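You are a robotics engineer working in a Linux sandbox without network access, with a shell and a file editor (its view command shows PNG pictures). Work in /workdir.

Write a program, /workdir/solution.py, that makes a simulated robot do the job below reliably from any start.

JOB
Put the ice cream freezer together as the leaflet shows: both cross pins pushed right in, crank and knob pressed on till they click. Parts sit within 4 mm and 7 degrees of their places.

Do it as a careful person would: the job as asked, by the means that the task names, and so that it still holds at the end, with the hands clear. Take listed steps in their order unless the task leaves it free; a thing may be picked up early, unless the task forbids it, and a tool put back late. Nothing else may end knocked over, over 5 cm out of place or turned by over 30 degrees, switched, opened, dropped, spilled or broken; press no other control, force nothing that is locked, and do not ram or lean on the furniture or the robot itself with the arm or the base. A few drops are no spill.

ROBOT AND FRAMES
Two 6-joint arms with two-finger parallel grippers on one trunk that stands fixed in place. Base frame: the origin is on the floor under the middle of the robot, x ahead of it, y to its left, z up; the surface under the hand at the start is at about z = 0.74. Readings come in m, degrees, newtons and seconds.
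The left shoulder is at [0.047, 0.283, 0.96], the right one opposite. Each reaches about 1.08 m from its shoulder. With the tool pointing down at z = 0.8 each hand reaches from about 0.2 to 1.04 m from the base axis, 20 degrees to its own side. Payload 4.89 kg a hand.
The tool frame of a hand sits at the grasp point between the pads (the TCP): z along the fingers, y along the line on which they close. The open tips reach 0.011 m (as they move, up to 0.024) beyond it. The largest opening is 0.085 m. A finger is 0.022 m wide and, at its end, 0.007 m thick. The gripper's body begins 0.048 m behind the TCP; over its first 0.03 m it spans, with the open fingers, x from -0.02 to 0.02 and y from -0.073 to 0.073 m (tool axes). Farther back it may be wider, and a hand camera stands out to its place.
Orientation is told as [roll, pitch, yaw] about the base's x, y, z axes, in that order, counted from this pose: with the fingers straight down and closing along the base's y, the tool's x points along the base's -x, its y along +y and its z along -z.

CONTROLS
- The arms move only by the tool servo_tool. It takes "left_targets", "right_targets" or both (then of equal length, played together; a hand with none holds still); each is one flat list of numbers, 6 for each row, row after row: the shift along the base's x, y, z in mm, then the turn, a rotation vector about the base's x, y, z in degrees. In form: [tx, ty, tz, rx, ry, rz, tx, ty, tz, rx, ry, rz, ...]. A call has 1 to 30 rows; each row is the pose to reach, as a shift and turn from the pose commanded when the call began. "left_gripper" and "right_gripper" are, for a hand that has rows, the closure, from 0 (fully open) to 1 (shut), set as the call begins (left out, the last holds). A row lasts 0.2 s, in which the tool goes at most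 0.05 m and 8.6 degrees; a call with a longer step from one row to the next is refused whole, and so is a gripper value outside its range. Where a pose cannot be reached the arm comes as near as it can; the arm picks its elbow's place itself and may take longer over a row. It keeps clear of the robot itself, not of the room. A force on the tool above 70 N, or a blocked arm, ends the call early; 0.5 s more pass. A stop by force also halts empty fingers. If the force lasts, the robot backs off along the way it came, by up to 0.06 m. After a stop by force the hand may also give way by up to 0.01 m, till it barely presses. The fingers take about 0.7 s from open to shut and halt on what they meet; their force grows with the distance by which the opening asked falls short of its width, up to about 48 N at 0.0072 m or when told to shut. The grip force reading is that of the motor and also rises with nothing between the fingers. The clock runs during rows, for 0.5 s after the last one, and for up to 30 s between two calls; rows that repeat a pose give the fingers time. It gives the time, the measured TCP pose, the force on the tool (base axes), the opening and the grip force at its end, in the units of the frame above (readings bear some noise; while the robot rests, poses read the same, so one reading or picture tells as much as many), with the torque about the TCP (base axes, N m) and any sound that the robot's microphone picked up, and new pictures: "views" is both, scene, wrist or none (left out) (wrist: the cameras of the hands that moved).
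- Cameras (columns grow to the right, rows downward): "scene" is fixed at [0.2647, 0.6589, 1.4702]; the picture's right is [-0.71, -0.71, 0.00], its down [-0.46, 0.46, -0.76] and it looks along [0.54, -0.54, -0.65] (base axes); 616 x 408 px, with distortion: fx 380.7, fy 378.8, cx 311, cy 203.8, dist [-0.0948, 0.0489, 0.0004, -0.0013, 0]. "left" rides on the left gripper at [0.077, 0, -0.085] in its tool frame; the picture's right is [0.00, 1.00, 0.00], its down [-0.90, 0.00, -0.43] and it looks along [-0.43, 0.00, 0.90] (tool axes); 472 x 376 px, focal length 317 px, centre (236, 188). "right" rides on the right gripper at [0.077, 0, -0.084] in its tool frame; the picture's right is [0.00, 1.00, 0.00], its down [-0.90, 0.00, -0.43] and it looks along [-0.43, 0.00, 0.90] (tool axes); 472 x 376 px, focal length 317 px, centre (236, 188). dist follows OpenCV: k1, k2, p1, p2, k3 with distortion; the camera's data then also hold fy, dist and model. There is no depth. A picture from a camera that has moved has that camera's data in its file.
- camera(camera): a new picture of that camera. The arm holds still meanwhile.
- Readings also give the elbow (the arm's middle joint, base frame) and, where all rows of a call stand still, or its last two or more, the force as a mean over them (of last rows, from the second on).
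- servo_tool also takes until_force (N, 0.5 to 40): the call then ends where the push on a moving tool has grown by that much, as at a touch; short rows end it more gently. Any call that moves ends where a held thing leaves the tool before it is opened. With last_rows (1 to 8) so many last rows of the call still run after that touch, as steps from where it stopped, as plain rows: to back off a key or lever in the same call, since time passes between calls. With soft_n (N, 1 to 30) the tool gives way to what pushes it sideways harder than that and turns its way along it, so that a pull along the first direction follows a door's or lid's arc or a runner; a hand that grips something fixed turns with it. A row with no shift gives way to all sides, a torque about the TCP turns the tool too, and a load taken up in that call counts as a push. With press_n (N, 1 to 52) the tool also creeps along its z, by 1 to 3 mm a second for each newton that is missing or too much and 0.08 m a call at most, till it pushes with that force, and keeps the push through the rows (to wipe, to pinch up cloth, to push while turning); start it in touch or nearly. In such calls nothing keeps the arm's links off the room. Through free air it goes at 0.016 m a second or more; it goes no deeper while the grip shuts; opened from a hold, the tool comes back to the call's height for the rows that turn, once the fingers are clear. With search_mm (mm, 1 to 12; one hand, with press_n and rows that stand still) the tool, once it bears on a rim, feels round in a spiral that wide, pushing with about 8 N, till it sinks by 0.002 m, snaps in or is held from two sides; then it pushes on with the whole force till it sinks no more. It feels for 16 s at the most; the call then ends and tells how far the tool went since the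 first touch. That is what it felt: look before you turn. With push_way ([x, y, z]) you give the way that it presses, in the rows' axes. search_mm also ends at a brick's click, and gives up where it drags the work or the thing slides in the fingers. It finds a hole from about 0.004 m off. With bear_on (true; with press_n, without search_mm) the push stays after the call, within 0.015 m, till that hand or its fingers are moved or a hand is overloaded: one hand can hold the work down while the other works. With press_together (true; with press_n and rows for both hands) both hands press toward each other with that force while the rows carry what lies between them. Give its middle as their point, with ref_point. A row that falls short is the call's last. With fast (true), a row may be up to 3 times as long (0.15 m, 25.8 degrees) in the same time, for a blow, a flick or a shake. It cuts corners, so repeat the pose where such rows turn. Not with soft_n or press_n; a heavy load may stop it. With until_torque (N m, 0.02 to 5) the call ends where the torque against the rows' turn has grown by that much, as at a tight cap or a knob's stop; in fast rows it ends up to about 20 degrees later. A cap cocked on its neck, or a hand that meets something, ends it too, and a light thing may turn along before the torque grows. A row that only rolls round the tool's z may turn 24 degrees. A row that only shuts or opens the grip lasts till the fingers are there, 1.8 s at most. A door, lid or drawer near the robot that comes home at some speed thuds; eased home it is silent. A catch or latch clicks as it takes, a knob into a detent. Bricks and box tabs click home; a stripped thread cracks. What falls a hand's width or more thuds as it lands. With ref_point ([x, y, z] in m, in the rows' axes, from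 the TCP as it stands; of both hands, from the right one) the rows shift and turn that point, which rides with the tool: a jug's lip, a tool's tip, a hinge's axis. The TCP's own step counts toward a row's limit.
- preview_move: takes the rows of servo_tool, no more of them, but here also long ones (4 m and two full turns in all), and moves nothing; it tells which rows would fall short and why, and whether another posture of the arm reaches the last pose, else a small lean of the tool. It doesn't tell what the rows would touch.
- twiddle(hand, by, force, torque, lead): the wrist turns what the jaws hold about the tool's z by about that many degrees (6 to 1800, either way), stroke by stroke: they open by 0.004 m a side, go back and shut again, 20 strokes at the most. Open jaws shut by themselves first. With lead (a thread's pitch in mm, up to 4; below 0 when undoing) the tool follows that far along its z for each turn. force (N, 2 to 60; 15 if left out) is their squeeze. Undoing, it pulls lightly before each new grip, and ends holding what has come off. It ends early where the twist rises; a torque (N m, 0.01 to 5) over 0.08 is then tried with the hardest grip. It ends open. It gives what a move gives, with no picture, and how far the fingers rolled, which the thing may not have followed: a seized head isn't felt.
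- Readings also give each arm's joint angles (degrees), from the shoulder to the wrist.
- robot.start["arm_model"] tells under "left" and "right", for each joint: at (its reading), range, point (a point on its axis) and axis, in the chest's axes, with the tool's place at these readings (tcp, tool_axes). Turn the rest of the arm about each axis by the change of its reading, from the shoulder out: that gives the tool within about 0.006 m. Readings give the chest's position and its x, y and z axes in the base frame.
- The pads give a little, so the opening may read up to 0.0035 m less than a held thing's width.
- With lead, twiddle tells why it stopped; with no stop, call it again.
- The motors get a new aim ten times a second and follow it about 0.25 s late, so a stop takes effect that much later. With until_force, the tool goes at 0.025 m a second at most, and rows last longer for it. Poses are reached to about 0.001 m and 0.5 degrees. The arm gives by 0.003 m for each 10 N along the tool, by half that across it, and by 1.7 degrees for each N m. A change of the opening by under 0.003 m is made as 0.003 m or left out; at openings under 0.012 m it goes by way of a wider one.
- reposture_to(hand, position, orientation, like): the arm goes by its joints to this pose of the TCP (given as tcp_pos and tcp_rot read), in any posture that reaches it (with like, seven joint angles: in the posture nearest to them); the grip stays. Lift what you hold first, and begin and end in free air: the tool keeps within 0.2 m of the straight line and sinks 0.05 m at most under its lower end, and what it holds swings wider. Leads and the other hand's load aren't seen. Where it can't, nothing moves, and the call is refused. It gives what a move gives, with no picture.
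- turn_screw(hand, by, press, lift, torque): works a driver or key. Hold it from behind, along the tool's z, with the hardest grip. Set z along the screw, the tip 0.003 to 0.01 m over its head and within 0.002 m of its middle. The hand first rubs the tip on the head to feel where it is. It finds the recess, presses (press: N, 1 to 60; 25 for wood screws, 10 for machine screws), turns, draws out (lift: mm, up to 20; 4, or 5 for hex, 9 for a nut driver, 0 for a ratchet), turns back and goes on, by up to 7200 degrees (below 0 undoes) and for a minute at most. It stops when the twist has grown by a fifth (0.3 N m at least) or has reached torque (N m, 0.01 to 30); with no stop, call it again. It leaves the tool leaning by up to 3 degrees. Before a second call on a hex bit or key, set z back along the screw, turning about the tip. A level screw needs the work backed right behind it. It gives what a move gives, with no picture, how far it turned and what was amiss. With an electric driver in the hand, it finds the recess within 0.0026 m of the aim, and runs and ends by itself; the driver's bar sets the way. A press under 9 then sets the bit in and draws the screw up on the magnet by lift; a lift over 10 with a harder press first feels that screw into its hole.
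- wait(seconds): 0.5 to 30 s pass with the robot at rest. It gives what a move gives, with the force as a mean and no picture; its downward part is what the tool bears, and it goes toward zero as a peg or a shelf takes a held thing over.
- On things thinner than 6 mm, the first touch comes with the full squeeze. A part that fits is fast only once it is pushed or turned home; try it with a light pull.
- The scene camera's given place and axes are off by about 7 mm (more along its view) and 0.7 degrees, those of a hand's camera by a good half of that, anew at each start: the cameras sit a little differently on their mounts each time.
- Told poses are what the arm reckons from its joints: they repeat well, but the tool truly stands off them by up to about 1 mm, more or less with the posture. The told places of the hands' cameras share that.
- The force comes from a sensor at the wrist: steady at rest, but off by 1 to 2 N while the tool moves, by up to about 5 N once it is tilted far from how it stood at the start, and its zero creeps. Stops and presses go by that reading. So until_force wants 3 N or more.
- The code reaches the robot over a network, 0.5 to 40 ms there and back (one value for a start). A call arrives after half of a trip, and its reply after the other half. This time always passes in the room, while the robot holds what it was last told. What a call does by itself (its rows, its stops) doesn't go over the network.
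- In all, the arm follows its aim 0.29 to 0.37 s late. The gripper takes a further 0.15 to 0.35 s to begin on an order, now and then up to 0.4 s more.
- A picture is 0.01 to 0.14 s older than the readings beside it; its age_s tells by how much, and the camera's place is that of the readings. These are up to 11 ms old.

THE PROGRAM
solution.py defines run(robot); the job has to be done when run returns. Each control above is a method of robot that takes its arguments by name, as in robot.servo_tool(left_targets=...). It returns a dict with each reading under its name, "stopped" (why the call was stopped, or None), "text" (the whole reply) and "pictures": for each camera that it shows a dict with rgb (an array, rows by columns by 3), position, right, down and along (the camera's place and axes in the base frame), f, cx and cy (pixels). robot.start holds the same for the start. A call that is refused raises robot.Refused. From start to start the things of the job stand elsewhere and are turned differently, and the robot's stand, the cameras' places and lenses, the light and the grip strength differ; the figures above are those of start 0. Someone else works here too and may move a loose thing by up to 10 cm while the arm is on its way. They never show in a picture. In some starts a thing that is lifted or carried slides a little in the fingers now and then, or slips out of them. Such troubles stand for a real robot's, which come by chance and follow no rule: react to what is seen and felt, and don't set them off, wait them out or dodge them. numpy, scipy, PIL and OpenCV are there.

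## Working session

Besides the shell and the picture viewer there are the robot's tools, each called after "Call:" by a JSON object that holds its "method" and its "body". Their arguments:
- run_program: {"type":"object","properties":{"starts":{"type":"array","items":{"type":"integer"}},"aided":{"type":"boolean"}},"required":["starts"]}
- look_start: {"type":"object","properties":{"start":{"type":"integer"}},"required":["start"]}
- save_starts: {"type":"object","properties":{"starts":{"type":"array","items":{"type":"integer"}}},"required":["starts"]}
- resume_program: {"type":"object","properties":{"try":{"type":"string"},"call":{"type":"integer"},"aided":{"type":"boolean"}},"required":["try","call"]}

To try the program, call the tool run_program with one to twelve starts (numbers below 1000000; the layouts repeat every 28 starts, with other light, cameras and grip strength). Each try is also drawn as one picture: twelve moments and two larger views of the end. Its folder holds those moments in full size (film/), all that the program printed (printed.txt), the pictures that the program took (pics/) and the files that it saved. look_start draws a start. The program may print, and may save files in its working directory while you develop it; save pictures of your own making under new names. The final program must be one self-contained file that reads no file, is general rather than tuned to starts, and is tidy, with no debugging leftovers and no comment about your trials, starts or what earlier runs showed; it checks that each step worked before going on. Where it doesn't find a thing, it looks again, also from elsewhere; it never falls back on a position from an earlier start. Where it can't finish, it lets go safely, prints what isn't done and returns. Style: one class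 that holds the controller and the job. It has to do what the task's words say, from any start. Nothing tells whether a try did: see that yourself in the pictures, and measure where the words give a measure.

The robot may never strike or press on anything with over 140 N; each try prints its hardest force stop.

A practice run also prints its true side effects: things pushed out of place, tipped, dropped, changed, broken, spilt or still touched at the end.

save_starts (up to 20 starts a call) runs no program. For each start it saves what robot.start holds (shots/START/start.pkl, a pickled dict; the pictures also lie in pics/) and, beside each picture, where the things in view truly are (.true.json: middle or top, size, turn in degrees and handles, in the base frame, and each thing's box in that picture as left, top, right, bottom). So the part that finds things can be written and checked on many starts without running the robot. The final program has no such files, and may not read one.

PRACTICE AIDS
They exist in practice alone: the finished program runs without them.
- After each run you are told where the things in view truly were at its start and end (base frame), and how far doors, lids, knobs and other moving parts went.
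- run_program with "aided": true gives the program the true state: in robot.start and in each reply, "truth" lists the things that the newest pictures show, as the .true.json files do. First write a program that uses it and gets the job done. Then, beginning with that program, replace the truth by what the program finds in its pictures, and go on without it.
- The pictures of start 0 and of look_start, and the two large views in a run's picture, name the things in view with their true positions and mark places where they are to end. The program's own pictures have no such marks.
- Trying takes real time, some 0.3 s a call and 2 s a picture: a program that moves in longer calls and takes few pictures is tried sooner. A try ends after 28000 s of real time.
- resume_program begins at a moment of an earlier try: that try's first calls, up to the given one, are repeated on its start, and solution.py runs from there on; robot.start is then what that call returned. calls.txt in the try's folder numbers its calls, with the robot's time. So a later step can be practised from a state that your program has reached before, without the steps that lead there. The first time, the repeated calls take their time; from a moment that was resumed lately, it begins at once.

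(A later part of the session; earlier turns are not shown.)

View /workdir/dev/m0.png

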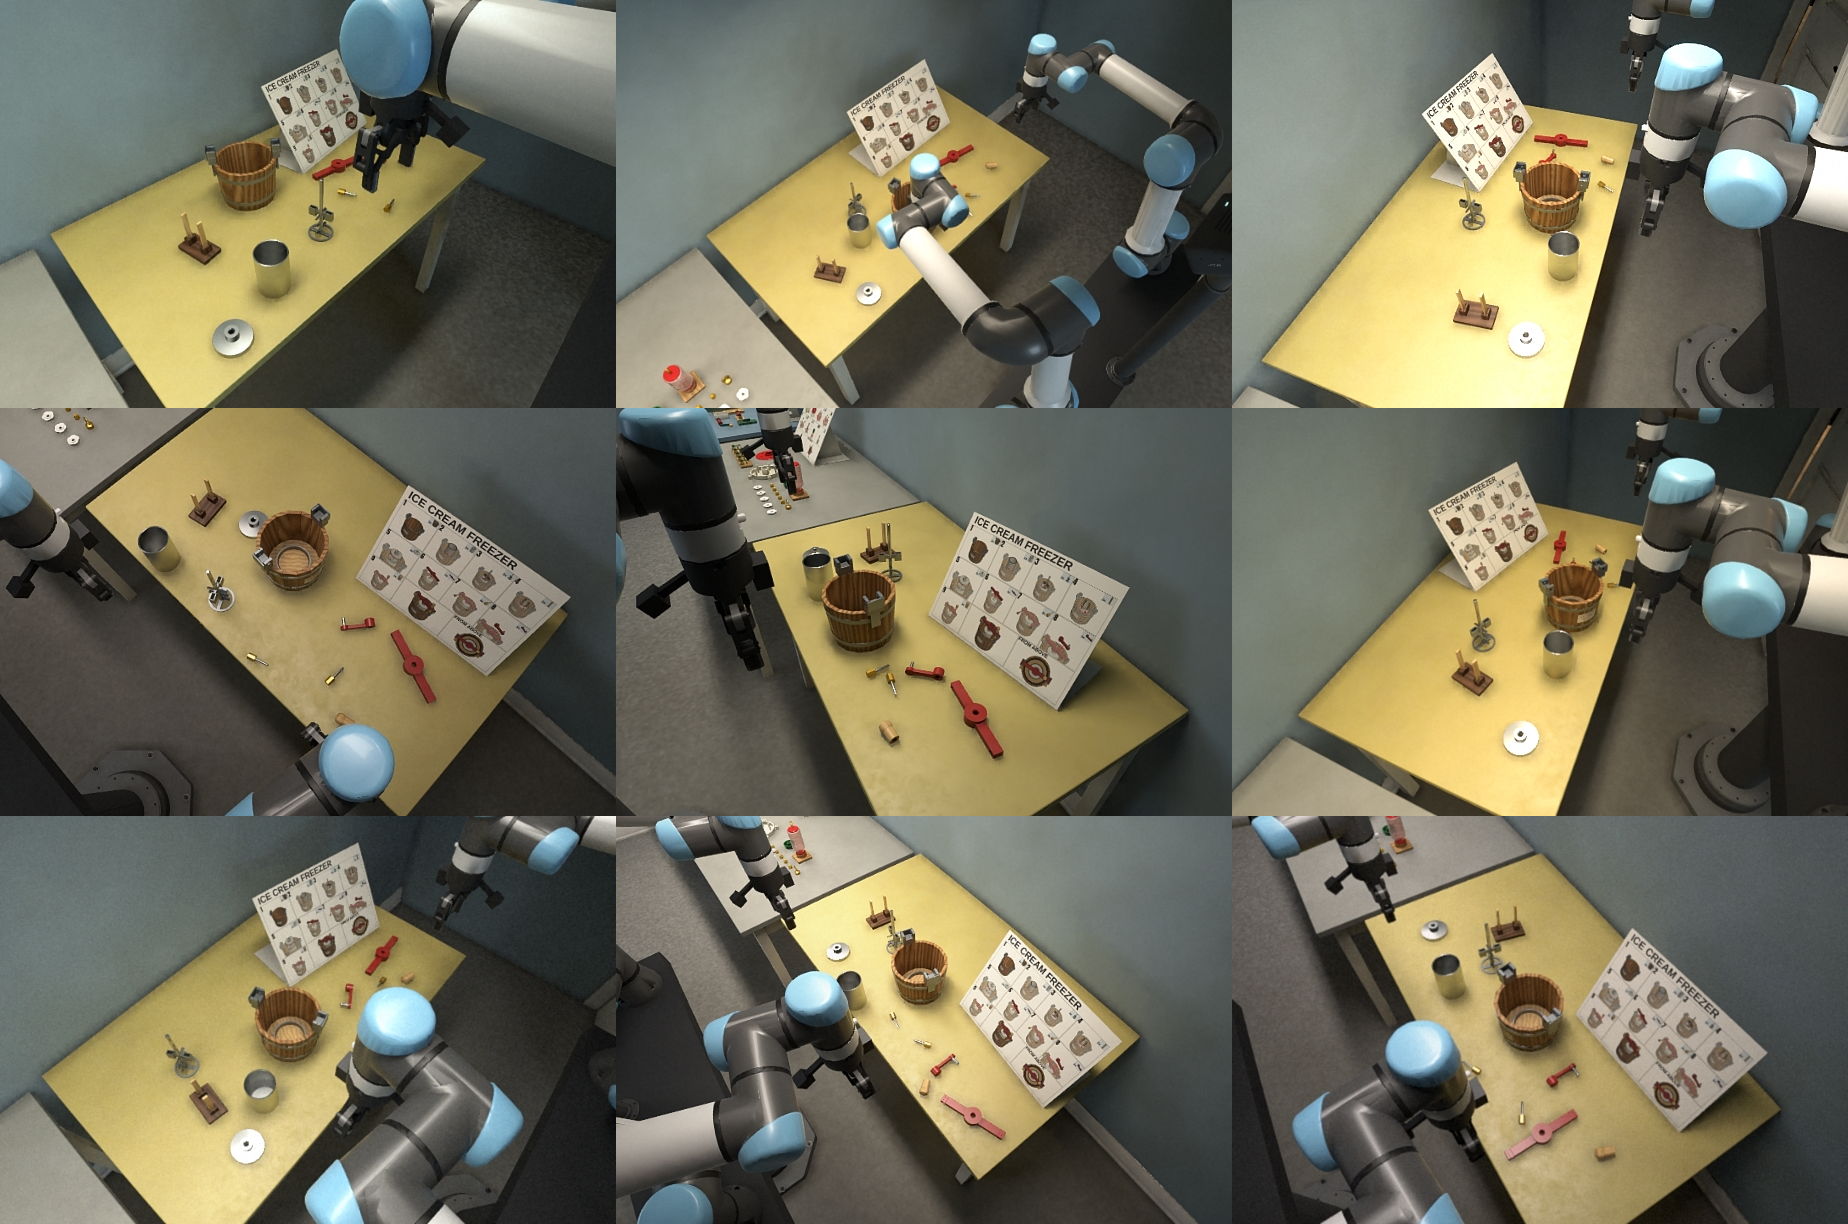

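```bash
cd /workdir; cat > dev/base.py <<'E'
import numpy as np, cv2, pickle, json, time
from scipy.spatial.transform import Rotation as Rot
from PIL import Image
R0=np.diag([-1.,1,-1])
def rpy2R(r): return Rot.from_euler('xyz',r,degrees=True).as_matrix()@R0
def R2rpy(R): return Rot.from_matrix(R@R0.T).as_euler('xyz',degrees=True)
def rz(a): return Rot.from_euler('z',a,degrees=True).as_matrix()
def ry(a): return Rot.from_euler('y',a,degrees=True).as_matrix()
def rx(a): return Rot.from_euler('x',a,degrees=True).as_matrix()
CAMP=np.array([0.077,0,-0.085]); CAMR=np.array([[0,1,0],[-0.9026,0,-0.4304],[-0.4304,0,0.9026]]).T
class B:
    def __init__(s,robot):
        s.r=robot; s.last=robot.start; s.n=0
        s.cmd={h:(np.array(robot.start[h+'_tcp_pos']),rpy2R(robot.start[h+'_tcp_rot'])) for h in('left','right')}
    def pose(s,h): return np.array(s.last[h+'_tcp_pos']),rpy2R(s.last[h+'_tcp_rot'])
    def move(s,h,p,R=None,grip=None,step=0.045,hold=0,**kw):
        p0,Ra=s.cmd[h]; R=Ra if R is None else R; p=np.array(p,float)
        rv=Rot.from_matrix(R@Ra.T).as_rotvec(degrees=True)
        n=max(1,int(np.ceil(max(np.linalg.norm(p-p0)/step,np.linalg.norm(rv)/8))))
        if n>26:
            s.move(h,(p+p0)/2,Rot.from_rotvec(rv/2,degrees=True).as_matrix()@Ra,grip,step); return s.move(h,p,R,None,step,hold,**kw)
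        rows=[]
        for i in list(range(1,n+1))+[n]*hold: rows+=list((p-p0)*1000*i/n)+list(rv*i/n)
        a={h+'_targets':[float(x) for x in rows]}
        if grip is not None: a[h+'_gripper']=grip
        s.last=s.r.servo_tool(**a,**kw)
        s.cmd[h]=(p,R)
        if s.last['stopped']:
            print('STOP',s.last['stopped']); s.cmd[h]=s.pose(h)
        return s.last
    def campose(s,c,look,right):
        a=np.array(look,float)-c; a/=np.linalg.norm(a); r=np.array(right,float); r-=a*(r@a); r/=np.linalg.norm(r)
        Rc=np.stack([r,np.cross(a,r),a],1); R=Rc@CAMR.T
        return np.array(c)-R@CAMP,R
    def shot(s,h,name):
        r=s.r.camera(camera=h); p=r['pictures'][h]
        pickle.dump(dict(pic=p,truth=r.get('truth'),pose=s.pose(h) if h!='scene' else None),open(f'{name}.pkl','wb'))
        Image.fromarray(np.asarray(p['rgb'])).save(f'{name}.png'); return r
E
cat > dev/e1.py <<'E'
def run(robot):
    b=B(robot)
    print(robot.start.keys()); print(robot.start['truth'])
    b.move('left',[0.45,0.45,1.15])
    print(b.last['text'])
    for i,(c,l) in enumerate([([0.72,-0.17,1.08],[1.08,-0.17,0.88]),([0.82,-0.17,1.02],[1.08,-0.17,0.88])]):
        p,R=b.campose(np.array(c),l,[0,1,0])
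        b.move('right',p,R); print(p,R2rpy(R)); print(b.last['text'])
        r=b.shot('right',f'leaf{i}')
    print(r['text']); print(r.keys())
    b.shot('scene','sc')
E
cat dev/base.py dev/e1.py > solution.py
```

```text
(no output)
```

Call:
{"method": "run_program", "body": {"starts": [0], "aided": true}}

```text
start 0: the program ran to its end; ended at 5 s after 6 calls; force stops 0; side effects: none; picture: runs/004_start0/film.png
truly, at the start (base frame, m): ice cream freezer tub middle [1.026, 0.148, 0.828], turned 56.0 degrees; cream can middle [0.715, 0.322, 0.798], turned -132.0 degrees; freezer dasher middle [0.758, 0.118, 0.831], turned -166.0 degrees; beech paddle middle [0.909, 0.378, 0.804], turned -80.0 degrees; beech paddle middle [0.965, 0.388, 0.804], turned -80.0 degrees; can lid middle [0.67, 0.475, 0.756], turned 10.0 degrees; crank frame middle [0.923, -0.14, 0.752], turned -99.0 degrees; cross pin middle [0.688, -0.102, 0.748], turned -168.0 degrees; cross pin middle [0.811, -0.056, 0.748], turned 111.0 degrees; freezer crank middle [0.845, -0.241, 0.752], turned 97.0 degrees; crank knob middle [0.779, -0.315, 0.753], turned 3.0 degrees
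truly, at the end (base frame, m): ice cream freezer tub middle [1.026, 0.148, 0.828], turned 56.0 degrees; cream can middle [0.715, 0.322, 0.798], turned -132.0 degrees; freezer dasher middle [0.758, 0.118, 0.831], turned -166.0 degrees; beech paddle middle [0.909, 0.378, 0.804], turned -80.0 degrees; beech paddle middle [0.965, 0.388, 0.804], turned -80.0 degrees; can lid middle [0.67, 0.475, 0.756], turned 10.0 degrees; crank frame middle [0.923, -0.14, 0.752], turned -99.0 degrees; cross pin middle [0.688, -0.102, 0.748], turned -168.0 degrees; leaflet middle [1.109, -0.228, 0.873], turned -81.0 degrees
737, 0.769]}]
t: 1.8
left_tcp_pos: [0.4495, 0.4498, 1.1506]
left_tcp_rot: [-0.2, -0.1, 0.0]
left_wrist_force: [0.2, -0.4, 0.0]
left_torque: [0.09, 0.01, 0.01]
left_width: 0.0851
left_gripper_force: 0.1
left_joint angles: [-24.6, -17.1, 0.0, 103.2, 86.2, 89.8, -24.6]
left_elbow: [-0.051, 0.362, 1.3661]
right_tcp_pos: [0.6647, -0.202, 1.0495]
right_tcp_rot: [0.0, -0.1, 0.1]
right_wrist_force: [0.1, 0.3, -0.1]
right_torque: [-0.04, 0.02, 0.0]
right_width: 0.0851
right_gripper_force: 0.0
right_joint angles: [7.8, 19.6, 0.0, 80.5, 100.2, 90.0, 7.7]
right_elbow: [0.2, -0.394, 1.3601]
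left joints allow a turn about the tool's z of: [150.0, -200.0]
chest position: [-0.0001, 0.0001, 0.9601]
chest axes: [[1.0, 0.0001, 0.0], [-0.0001, 1.0, 0.0], [0.0, 0.0, 1.0]]
[ 0.83202201 -0.17        1.05542033] [  0.         -35.45150439   0.        ]
t: 3.5
left_tcp_pos: [0.4501, 0.4501, 1.1503]
left_tcp_rot: [0.0, 0.0, 0.0]
left_wrist_force: [-0.1, -0.2, -0.2]
left_torque: [0.04, -0.03, 0.01]
left_width: 0.0851
left_gripper_force: 0.1
left_joint angles: [-24.5, -16.9, 0.0, 103.2, 86.2, 90.0, -24.4]
left_elbow: [-0.0501, 0.3619, 1.3673]
right_tcp_pos: [0.8314, -0.1704, 1.0557]
right_tcp_rot: [0.0, -35.4, 0.0]
right_wrist_force: [0.1, 0.0, -0.2]
right_torque: [-0.07, -0.02, -0.03]
right_width: 0.0851
right_gripper_force: 0.0
right_joint angles: [10.2, 30.3, 0.0, 79.4, 144.6, 95.8, 8.3]
right_elbow: [0.27, -0.3749, 1.3271]
right joints allow a turn about the tool's z of: [160.0, -180.0]
chest position: [-0.0, 0.0001, 0.9601]
chest axes: [[1.0, 0.0001, -0.0001], [-0.0001, 1.0, 0.0], [0.0001, 0.0, 1.0]]
[ 0.9323357 -0.17       0.9968963] [  0.         -36.20535272   0.        ]
t: 5.0
left_tcp_pos: [0.4501, 0.4501, 1.1503]
left_tcp_rot: [0.0, 0.0, 0.0]
left_wrist_force: [0.0, 0.0, 0.0]
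left_torque: [0.01, -0.01, 0.0]
left_width: 0.0851
left_gripper_force: 0.0
left_joint angles: [-24.5, -17.0, 0.0, 103.2, 86.3, 90.0, -24.4]
left_elbow: [-0.0501, 0.3619, 1.3673]
right_tcp_pos: [0.9324, -0.1699, 0.9966]
right_tcp_rot: [-0.1, -36.1, 0.1]
right_wrist_force: [0.1, 0.4, -0.1]
right_torque: [-0.11, 0.0, -0.04]
right_width: 0.0851
right_gripper_force: 0.0
right_joint angles: [8.9, 46.0, 0.0, 62.0, 143.8, 95.3, 7.1]
right_elbow: [0.3609, -0.3659, 1.255]
right joints allow a turn about the tool's z of: [160.0, -180.0]
chest position: [-0.0, 0.0001, 0.9601]
chest axes: [[1.0, 0.0, -0.0001], [0.0, 1.0, 0.0], [0.0001, 0.0, 1.0]]
taken
dict_keys(['stopped', 'text', 'taken', 'truth', 'pictures'])
```

```bash
cd /workdir; ls -R runs/004_start0 | head -40; head -c 600 runs/004_start0/printed.txt; python3 -c "
from PIL import Image
M=Image.new('RGB',(472*4,376*2))
for i in range(2): M.paste(Image.open(f'runs/004_start0/leaf{i}.png').rotate(180).resize((944,752),Image.LANCZOS),(i*944,0))
M.save('dev/v.png')"
```

```text
runs/004_start0:
calls.txt
film
film.png
leaf0.pkl
leaf0.png
leaf1.pkl
leaf1.png
pics
printed.txt
sc.pkl
sc.png
solution.py

runs/004_start0/film:
00_0s.png
01_0s.png
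02_0s.png
03_5s.png
04_5s.png
05_5s.png
06_5s.png
07_5s.png
08_5s.png
09_5s.png
10_5s.png
11_5s.png

runs/004_start0/pics:
000_left.json
000_left.png
000_right.json
000_right.png
000_scene.json
000_scene.png
003_right.json
003_right.png
005_right.json
005_right.png
006_scene.json
dict_keys(['stopped', 'text', 't', 'left_tcp_pos', 'left_tcp_rot', 'left_wrist_force', 'left_torque', 'left_width', 'left_gripper_force', 'left_joint angles', 'left_elbow', 'right_tcp_pos', 'right_tcp_rot', 'right_wrist_force', 'right_torque', 'right_width', 'right_gripper_force', 'right_joint angles', 'right_elbow', 'chest position', 'chest axes', 'truth', 'pictures', 'arm_model'])
[{'name': 'ice cream freezer tub', 'centre': [1.026, 0.148, 0.828], 'size': [0.208, 0.175, 0.176], 'yaw': 56.0, 'tilt': 0, 'foot_top_z': [0.74, 0.916]}, {'name': 'cream can', 'centre': [0.715, 0.322, 0.798], 'size'
```

View /workdir/dev/v.png

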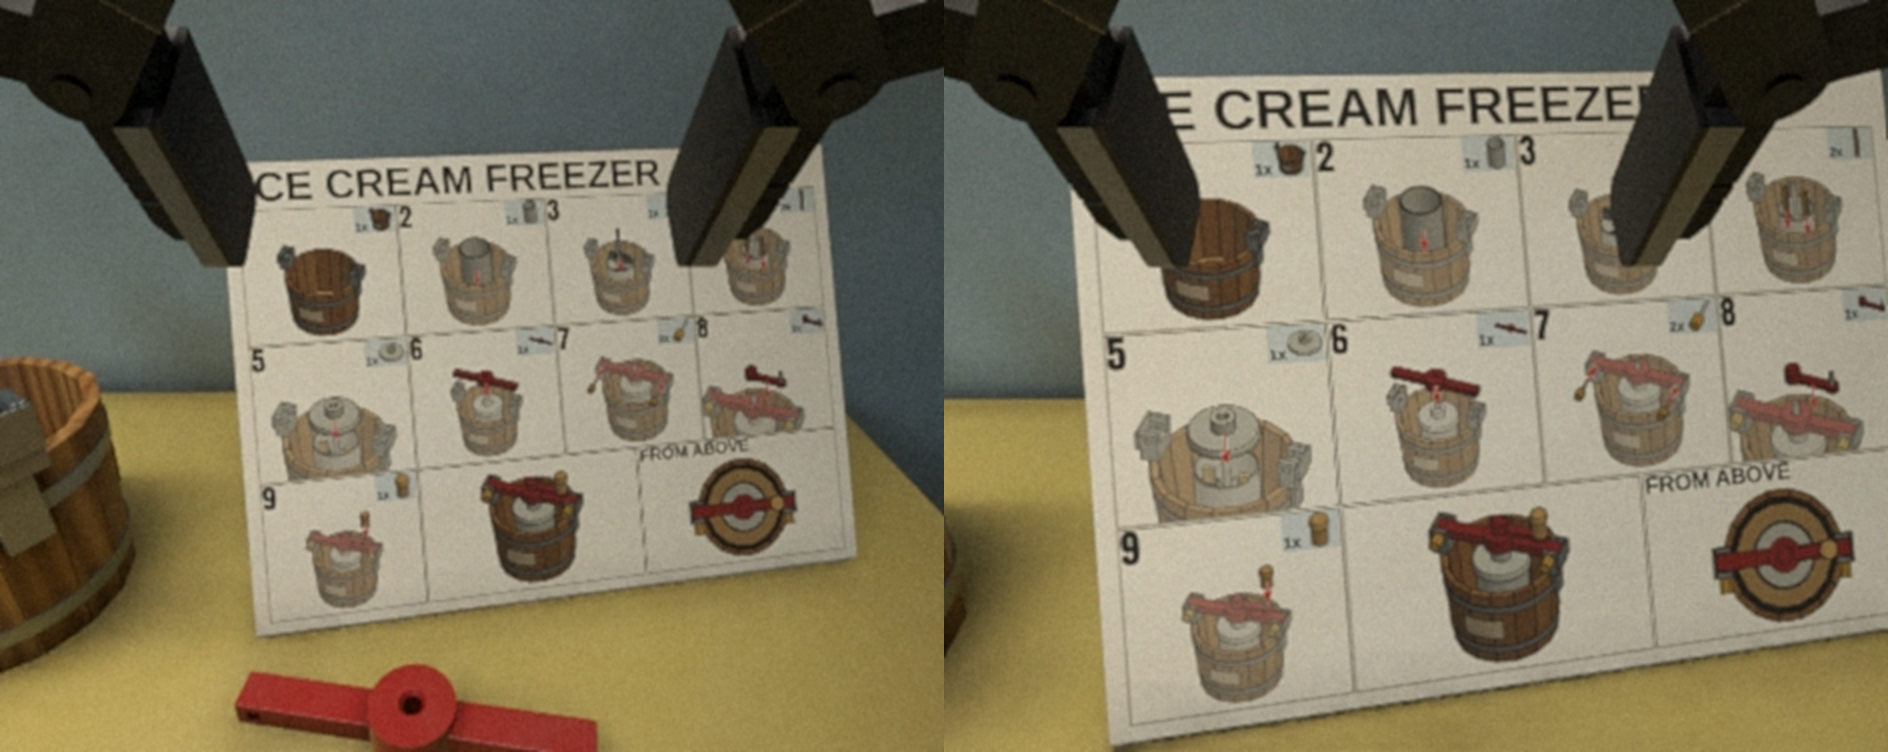

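View /workdir/runs/004_start0/film.png

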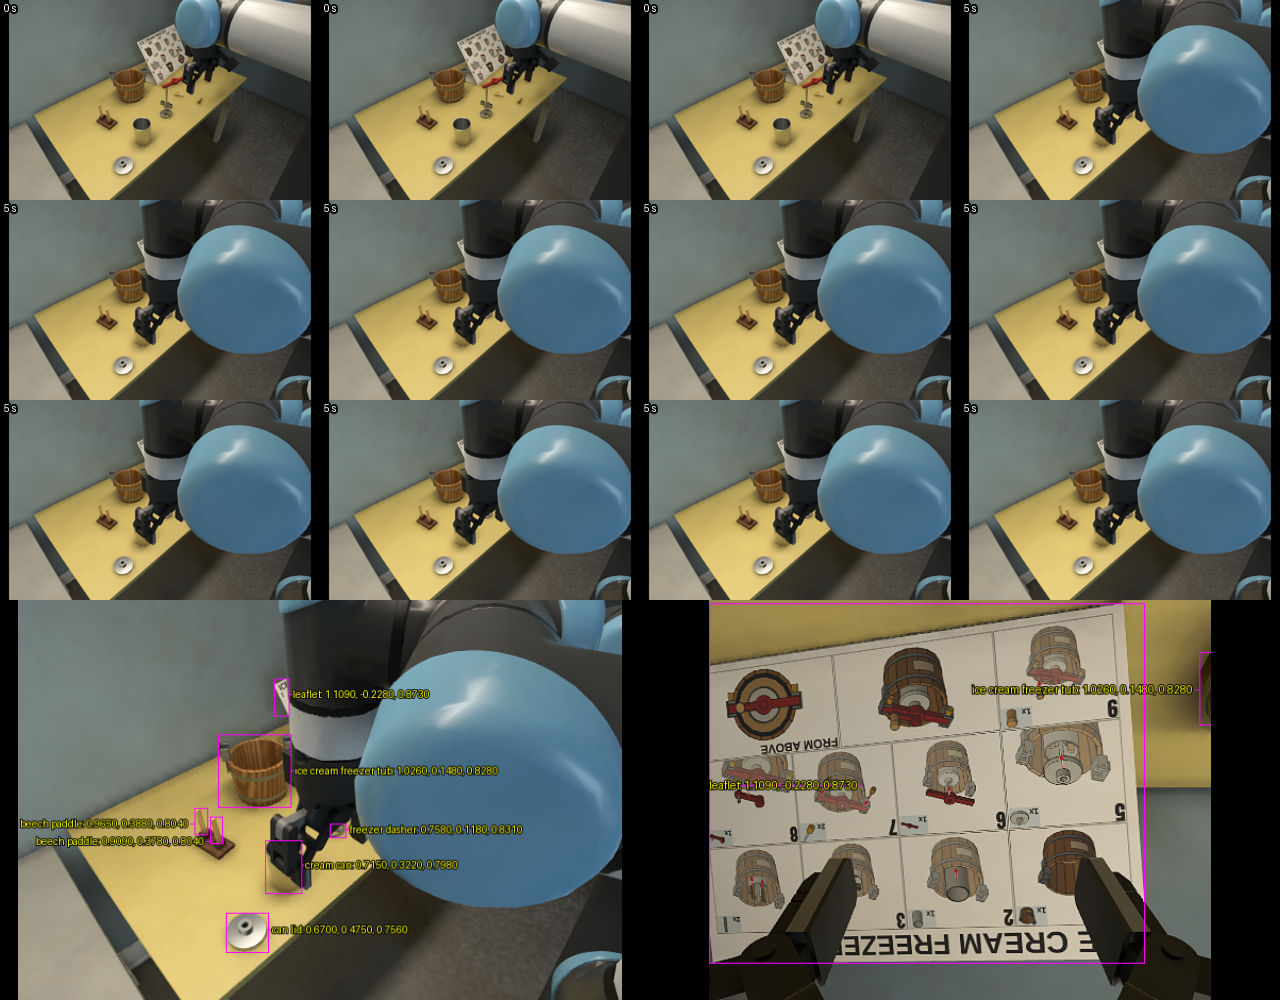

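```bash
cd /workdir; cat > dev/u.py <<'E'
import sys; sys.path.insert(0,'/workdir/dev')
from base import *
def load(f): return pickle.load(open(f,'rb'))
def ray(p,u,v):
    d=np.array(p['right'])*(u-p['cx'])/p['f']+np.array(p['down'])*(v-p['cy'])/p['f']+np.array(p['along']); return np.array(p['position']),d/np.linalg.norm(d)
def onz(p,u,v,z):
    o,d=ray(p,u,v); return o+d*(z-o[2])/d[2]
def proj(p,X):
    X=np.asarray(X,float)-p['position']; z=X@p['along']; return np.stack([p['cx']+p['f']*(X@p['right'])/z,p['cy']+p['f']*(X@p['down'])/z],-1)
def tri(obs):
    A=np.zeros((3,3));b=np.zeros(3)
    for p,u,v in obs:
        o,d=ray(p,u,v); M=np.eye(3)-np.outer(d,d); A+=M;b+=M@o
    return np.linalg.solve(A,b)
def montage(files,out='/workdir/dev/v.png',cols=2,scale=2,rot=0,crop=None):
    ims=[Image.open(f) if isinstance(f,str) else Image.fromarray(f) for f in files]
    if crop: ims=[im.crop(crop) for im in ims]
    w,h=max(i.size[0] for i in ims),max(i.size[1] for i in ims); w=int(w*scale);h=int(h*scale)
    M=Image.new('RGB',(w*cols,h*((len(ims)+cols-1)//cols)))
    for i,im in enumerate(ims):
        im=im.rotate(rot).resize((int(im.size[0]*scale),int(im.size[1]*scale)),Image.BICUBIC); M.paste(im,((i%cols)*w,(i//cols)*h))
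    M.save(out)
E
cd dev; python3 -c "
from u import *
a=load('../runs/004_start0/leaf0.pkl')['pic']
f=lambda x,y:(472-x/2,376-y/2)
A=onz(a,*f(257,635),0.74);Bq=onz(a,*f(857,557),0.74);print(A,Bq)
b=load('../runs/004_start0/leaf1.pkl')['pic']
print(tri([(a,*f(822,146)),(b,*f(1880-944,71))]))
"
```

```text
[ 0.99270011 -0.03299577  0.74      ] [ 1.06066066 -0.45053825  0.74      ]
[ 1.21253343 -0.42795624  1.0011487 ]
```

```bash
cd /workdir; cat > dev/e1.py <<'E'
def run(robot):
    b=B(robot)
    A=np.array([0.9927,-0.033,0.74]);U=np.array([1.0607,-0.4505,0.74])-A;V=np.array([1.2125,-0.428,1.001])-A-U
    n=np.cross(U,V); n/=np.linalg.norm(n); print(n)
    b.move('left',[0.45,0.45,1.15])
    k=0
    for v in (0.72,0.45,0.17):
        for u in (0.13,0.38,0.62,0.87):
            l=A+U*u+V*(v+0.06); c=l+n*0.15
            p,R=b.campose(c,l,-U)
            b.move('right',p,R,hold=1)
            b.shot('right',f'leaf{k}'); k+=1
        b.move('right',p+n*0.05)
E
cat dev/base.py dev/e1.py > solution.py
```

```text
(no output)
```

Call:
{"method": "run_program", "body": {"starts": [0], "aided": true}}

```text
start 0: the program ran to its end; ended at 28 s after 28 calls; force stops 0; side effects: none; picture: runs/005_start0/film.png
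truly, at the start (base frame, m): ice cream freezer tub middle [1.026, 0.148, 0.828], turned 56.0 degrees; cream can middle [0.715, 0.322, 0.798], turned -132.0 degrees; freezer dasher middle [0.758, 0.118, 0.831], turned -166.0 degrees; beech paddle middle [0.909, 0.378, 0.804], turned -80.0 degrees; beech paddle middle [0.965, 0.388, 0.804], turned -80.0 degrees; can lid middle [0.67, 0.475, 0.756], turned 10.0 degrees; crank frame middle [0.923, -0.14, 0.752], turned -99.0 degrees; cross pin middle [0.688, -0.102, 0.748], turned -168.0 degrees; cross pin middle [0.811, -0.056, 0.748], turned 111.0 degrees; freezer crank middle [0.845, -0.241, 0.752], turned 97.0 degrees; crank knob middle [0.779, -0.315, 0.753], turned 3.0 degrees
truly, at the end (base frame, m): ice cream freezer tub middle [1.026, 0.148, 0.828], turned 56.0 degrees; cream can middle [0.715, 0.322, 0.798], turned -132.0 degrees; freezer dasher middle [0.758, 0.118, 0.831], turned -166.0 degrees; beech paddle middle [0.909, 0.378, 0.804], turned -80.0 degrees; beech paddle middle [0.965, 0.388, 0.804], turned -80.0 degrees; can lid middle [0.67, 0.475, 0.756], turned 10.0 degrees; crank frame middle [0.923, -0.14, 0.752], turned -99.0 degrees; cross pin middle [0.688, -0.102, 0.748], turned -168.0 degrees; leaflet middle [1.109, -0.228, 0.873], turned -81.0 degrees
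[-0.85084753 -0.13858115  0.5068074 ]
```

```bash
cd /workdir/dev; python3 -c "
from u import *
montage([f'../runs/005_start0/leaf{i}.png' for i in (1,2,3,4,5,6)],'v.png',3,2.4,180,(106,40,366,290))
montage([f'../runs/005_start0/leaf{i}.png' for i in (7,8,9,10,11,0)],'v2.png',3,2.4,180,(106,40,366,290))
"
```

```text
(no output)
```

View /workdir/dev/v.png

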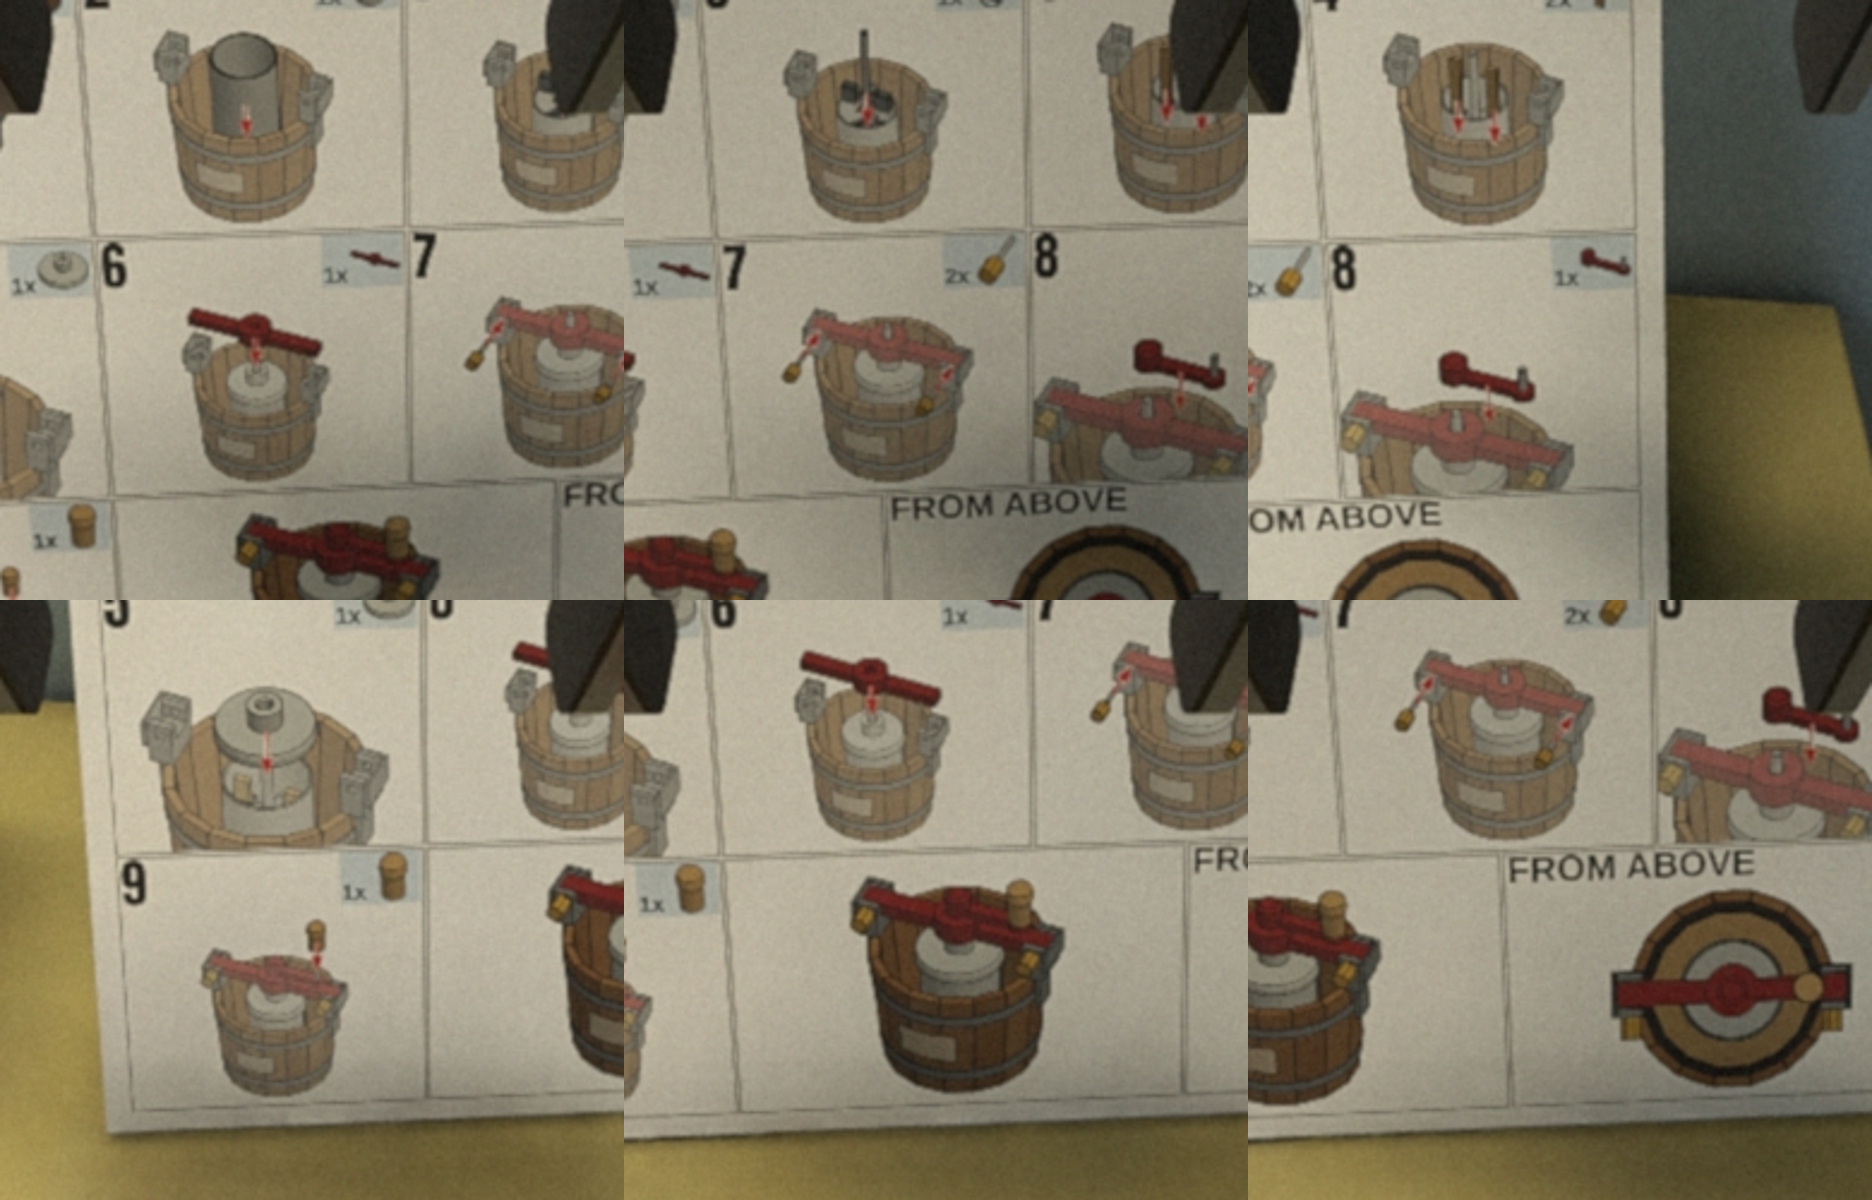

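View /workdir/dev/v2.png

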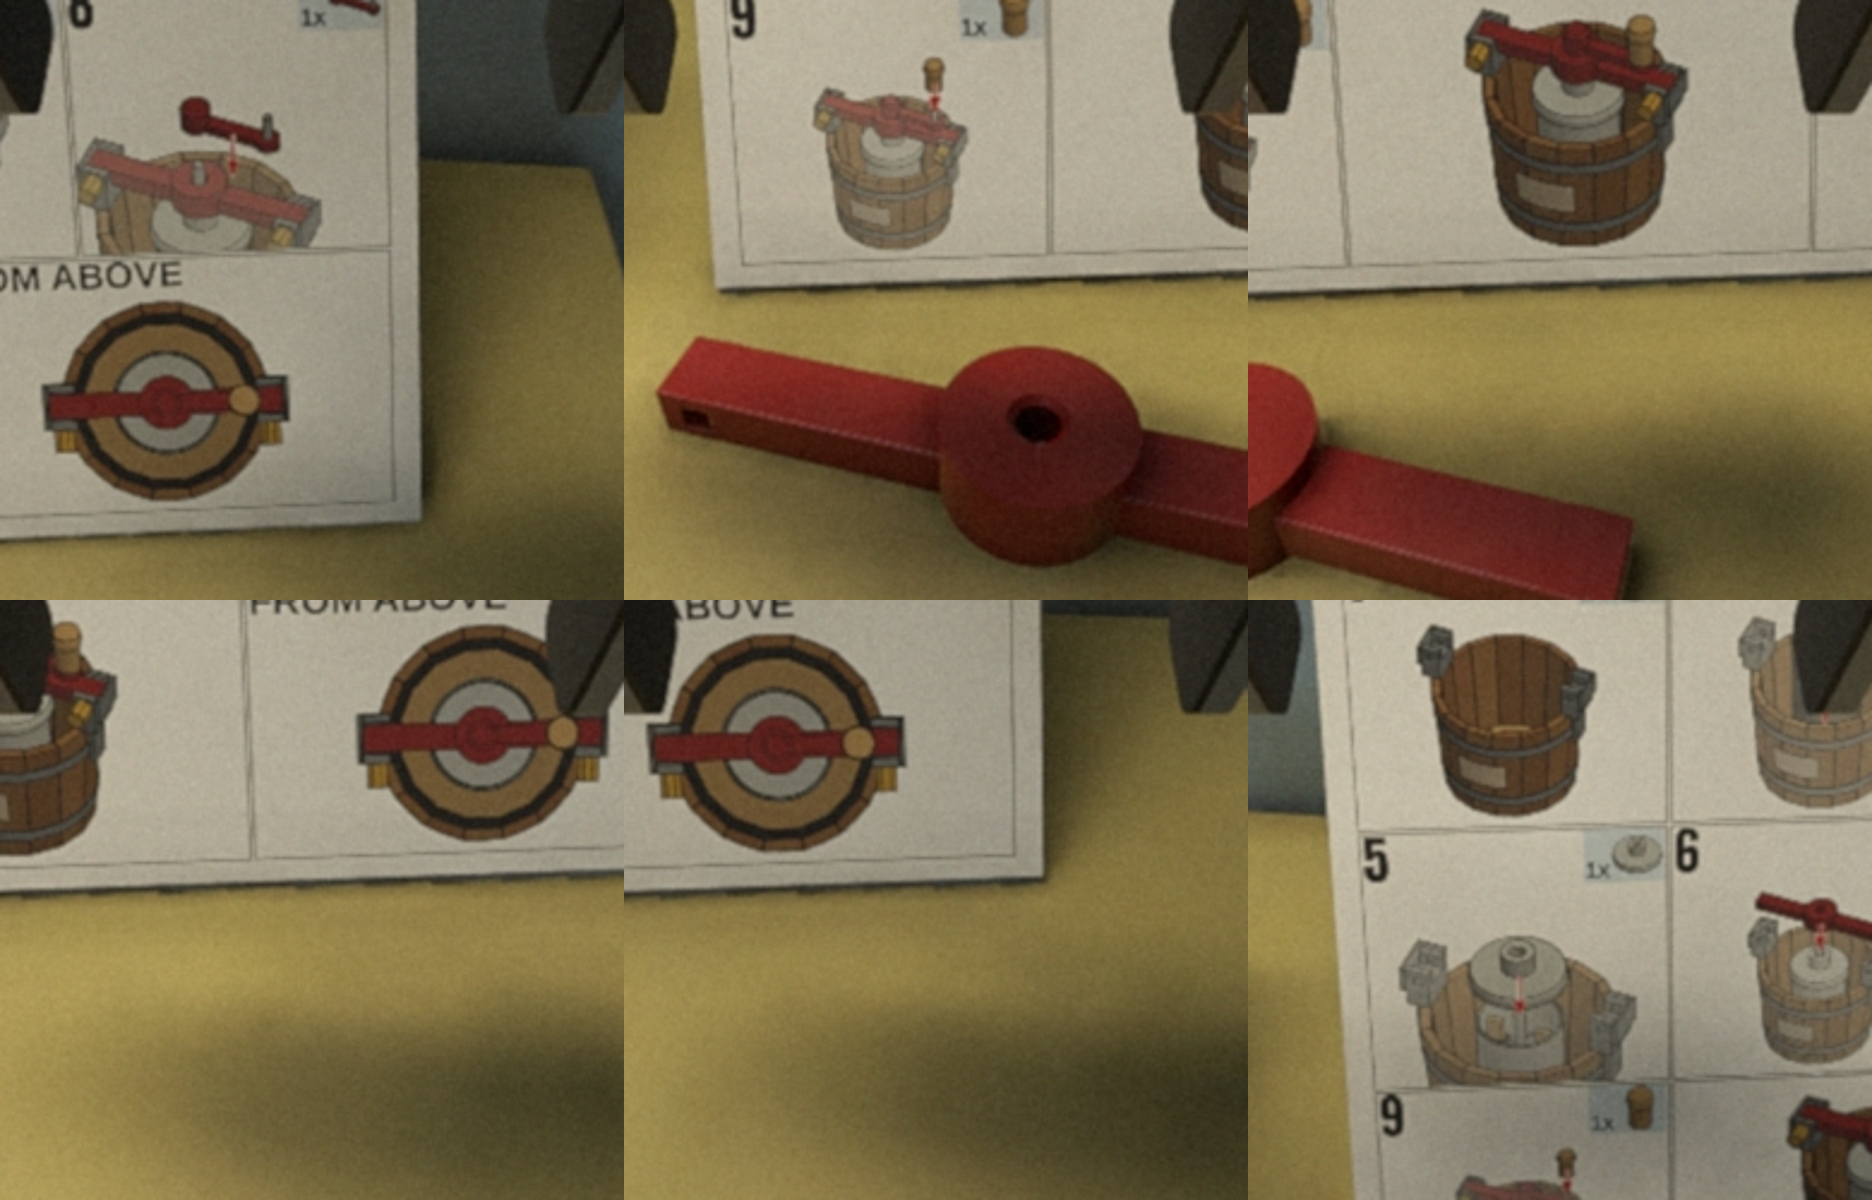

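```bash
cd /workdir; cat > dev/e1.py <<'E'
def run(robot):
    b=B(robot)
    T={}
    for t in robot.start['truth']:
        n=t['name'].split()[-1]
        T[n+('2' if n in T else '')]=t
    pickle.dump(T,open('T.pkl','wb'))
    def survey(h,name,look,d,views):
        for az,el in views:
            v=rz(az)@np.array([np.sin(np.radians(el)),0,-np.cos(np.radians(el))])
            p,R=b.campose(np.array(look)-v*d,look,rz(az)@np.array([0,1,0]))
            p0=b.cmd[h][0]
            zs=max(1.0,p[2])
            if p0[2]<zs-0.01: b.move(h,[p0[0],p0[1],zs])
            b.move(h,[p[0],p[1],zs],R)
            b.move(h,p,R,hold=2)
            b.shot(h,f'{name}_{az}_{el}')
    c=lambda n,z:[*T[n]['centre'][:2],z]
    b.move('right',[0.5,-0.5,1.1])
    survey('left','tub',c('tub',0.88),0.24,[(0,0),(0,25),(-60,25),(-90,45),(60,25),(0,50)])
    survey('left','dasher',c('dasher',0.87),0.21,[(0,0),(0,25),(-90,25),(90,25)])
    survey('left','dasherlow',c('dasher',0.83),0.22,[(0,60),(-45,60),(45,60)])
    survey('left','can',c('can',0.84),0.18,[(0,0),(0,25),(0,55)])
    survey('left','paddle',[0.885,0.325,0.82],0.18,[(0,0),(0,25),(-90,25),(-90,55)])
    survey('left','lid',c('lid',0.76),0.2,[(0,0),(-90,25)])
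    b.move('left',[0.7,0.4,1.1]);b.move('left',[0.5,0.5,1.1],R0)
    for n in ('pin','pin2','crank','knob','frame'):
        survey('right',n,c(n,0.75),0.16 if n!='frame' else 0.2,[(0,0),(0,25),(90,40),(-90,40),(0,50)])
E
cat dev/base.py dev/e1.py > solution.py
```

```text
(no output)
```

Call:
{"method": "run_program", "body": {"starts": [3], "aided": true}}

```text
start 3: the program ran to its end; ended at 284 s after 185 calls; force stops 0; side effects: none; picture: runs/006_start3/film.png
truly, at the start (base frame, m): ice cream freezer tub middle [0.931, 0.033, 0.828], turned -4.0 degrees; cream can middle [0.701, 0.295, 0.798], turned 78.0 degrees; freezer dasher middle [0.727, 0.098, 0.831], turned 29.0 degrees; beech paddle middle [0.857, 0.324, 0.804], turned -79.0 degrees; beech paddle middle [0.912, 0.334, 0.804], turned -79.0 degrees; can lid middle [0.941, 0.197, 0.756], turned -74.0 degrees; crank frame middle [0.937, -0.379, 0.752], turned 69.0 degrees; cross pin middle [0.679, -0.091, 0.748], turned -163.0 degrees; cross pin middle [0.785, -0.255, 0.748], turned -93.0 degrees; freezer crank middle [0.925, -0.201, 0.752], turned 140.0 degrees; crank knob middle [0.718, -0.346, 0.753], turned -76.0 degrees
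truly, at the end (base frame, m): ice cream freezer tub middle [0.931, 0.033, 0.828], turned -4.0 degrees; cream can middle [0.701, 0.295, 0.798], turned 78.0 degrees; freezer dasher middle [0.727, 0.098, 0.831], turned 29.0 degrees; beech paddle middle [0.857, 0.324, 0.804], turned -79.0 degrees; beech paddle middle [0.912, 0.334, 0.804], turned -79.0 degrees; can lid middle [0.941, 0.197, 0.756], turned -74.0 degrees; crank frame middle [0.937, -0.379, 0.752], turned 69.0 degrees; cross pin middle [0.679, -0.091, 0.748], turned -163.0 degrees; cross pin middle [0.785, -0.255, 0.748], turned -93.0 degrees; freezer crank middle [0.925, -0.201, 0.752], turned 140.0 degrees; crank knob middle [0.718, -0.346, 0.753], turned -76.0 degrees; leaflet middle [1.128, -0.317, 0.873], turned -86.0 degrees
```

```bash
cd /workdir/dev; python3 -c "
from u import *
D='../runs/006_start3/'
montage([D+f'tub_{a}_{e}.png' for a,e in [(0,0),(0,25),(-60,25),(-90,45),(60,25),(0,50)]],'v.png',3,1.4)
montage([D+f'dasher_{a}_{e}.png' for a,e in [(0,0),(0,25),(-90,25)]]+[D+f'dasherlow_{a}_{e}.png' for a,e in [(0,60),(-45,60),(45,60)]],'v2.png',3,2,0,(116,30,356,346))
"
```

```text
(no output)
```

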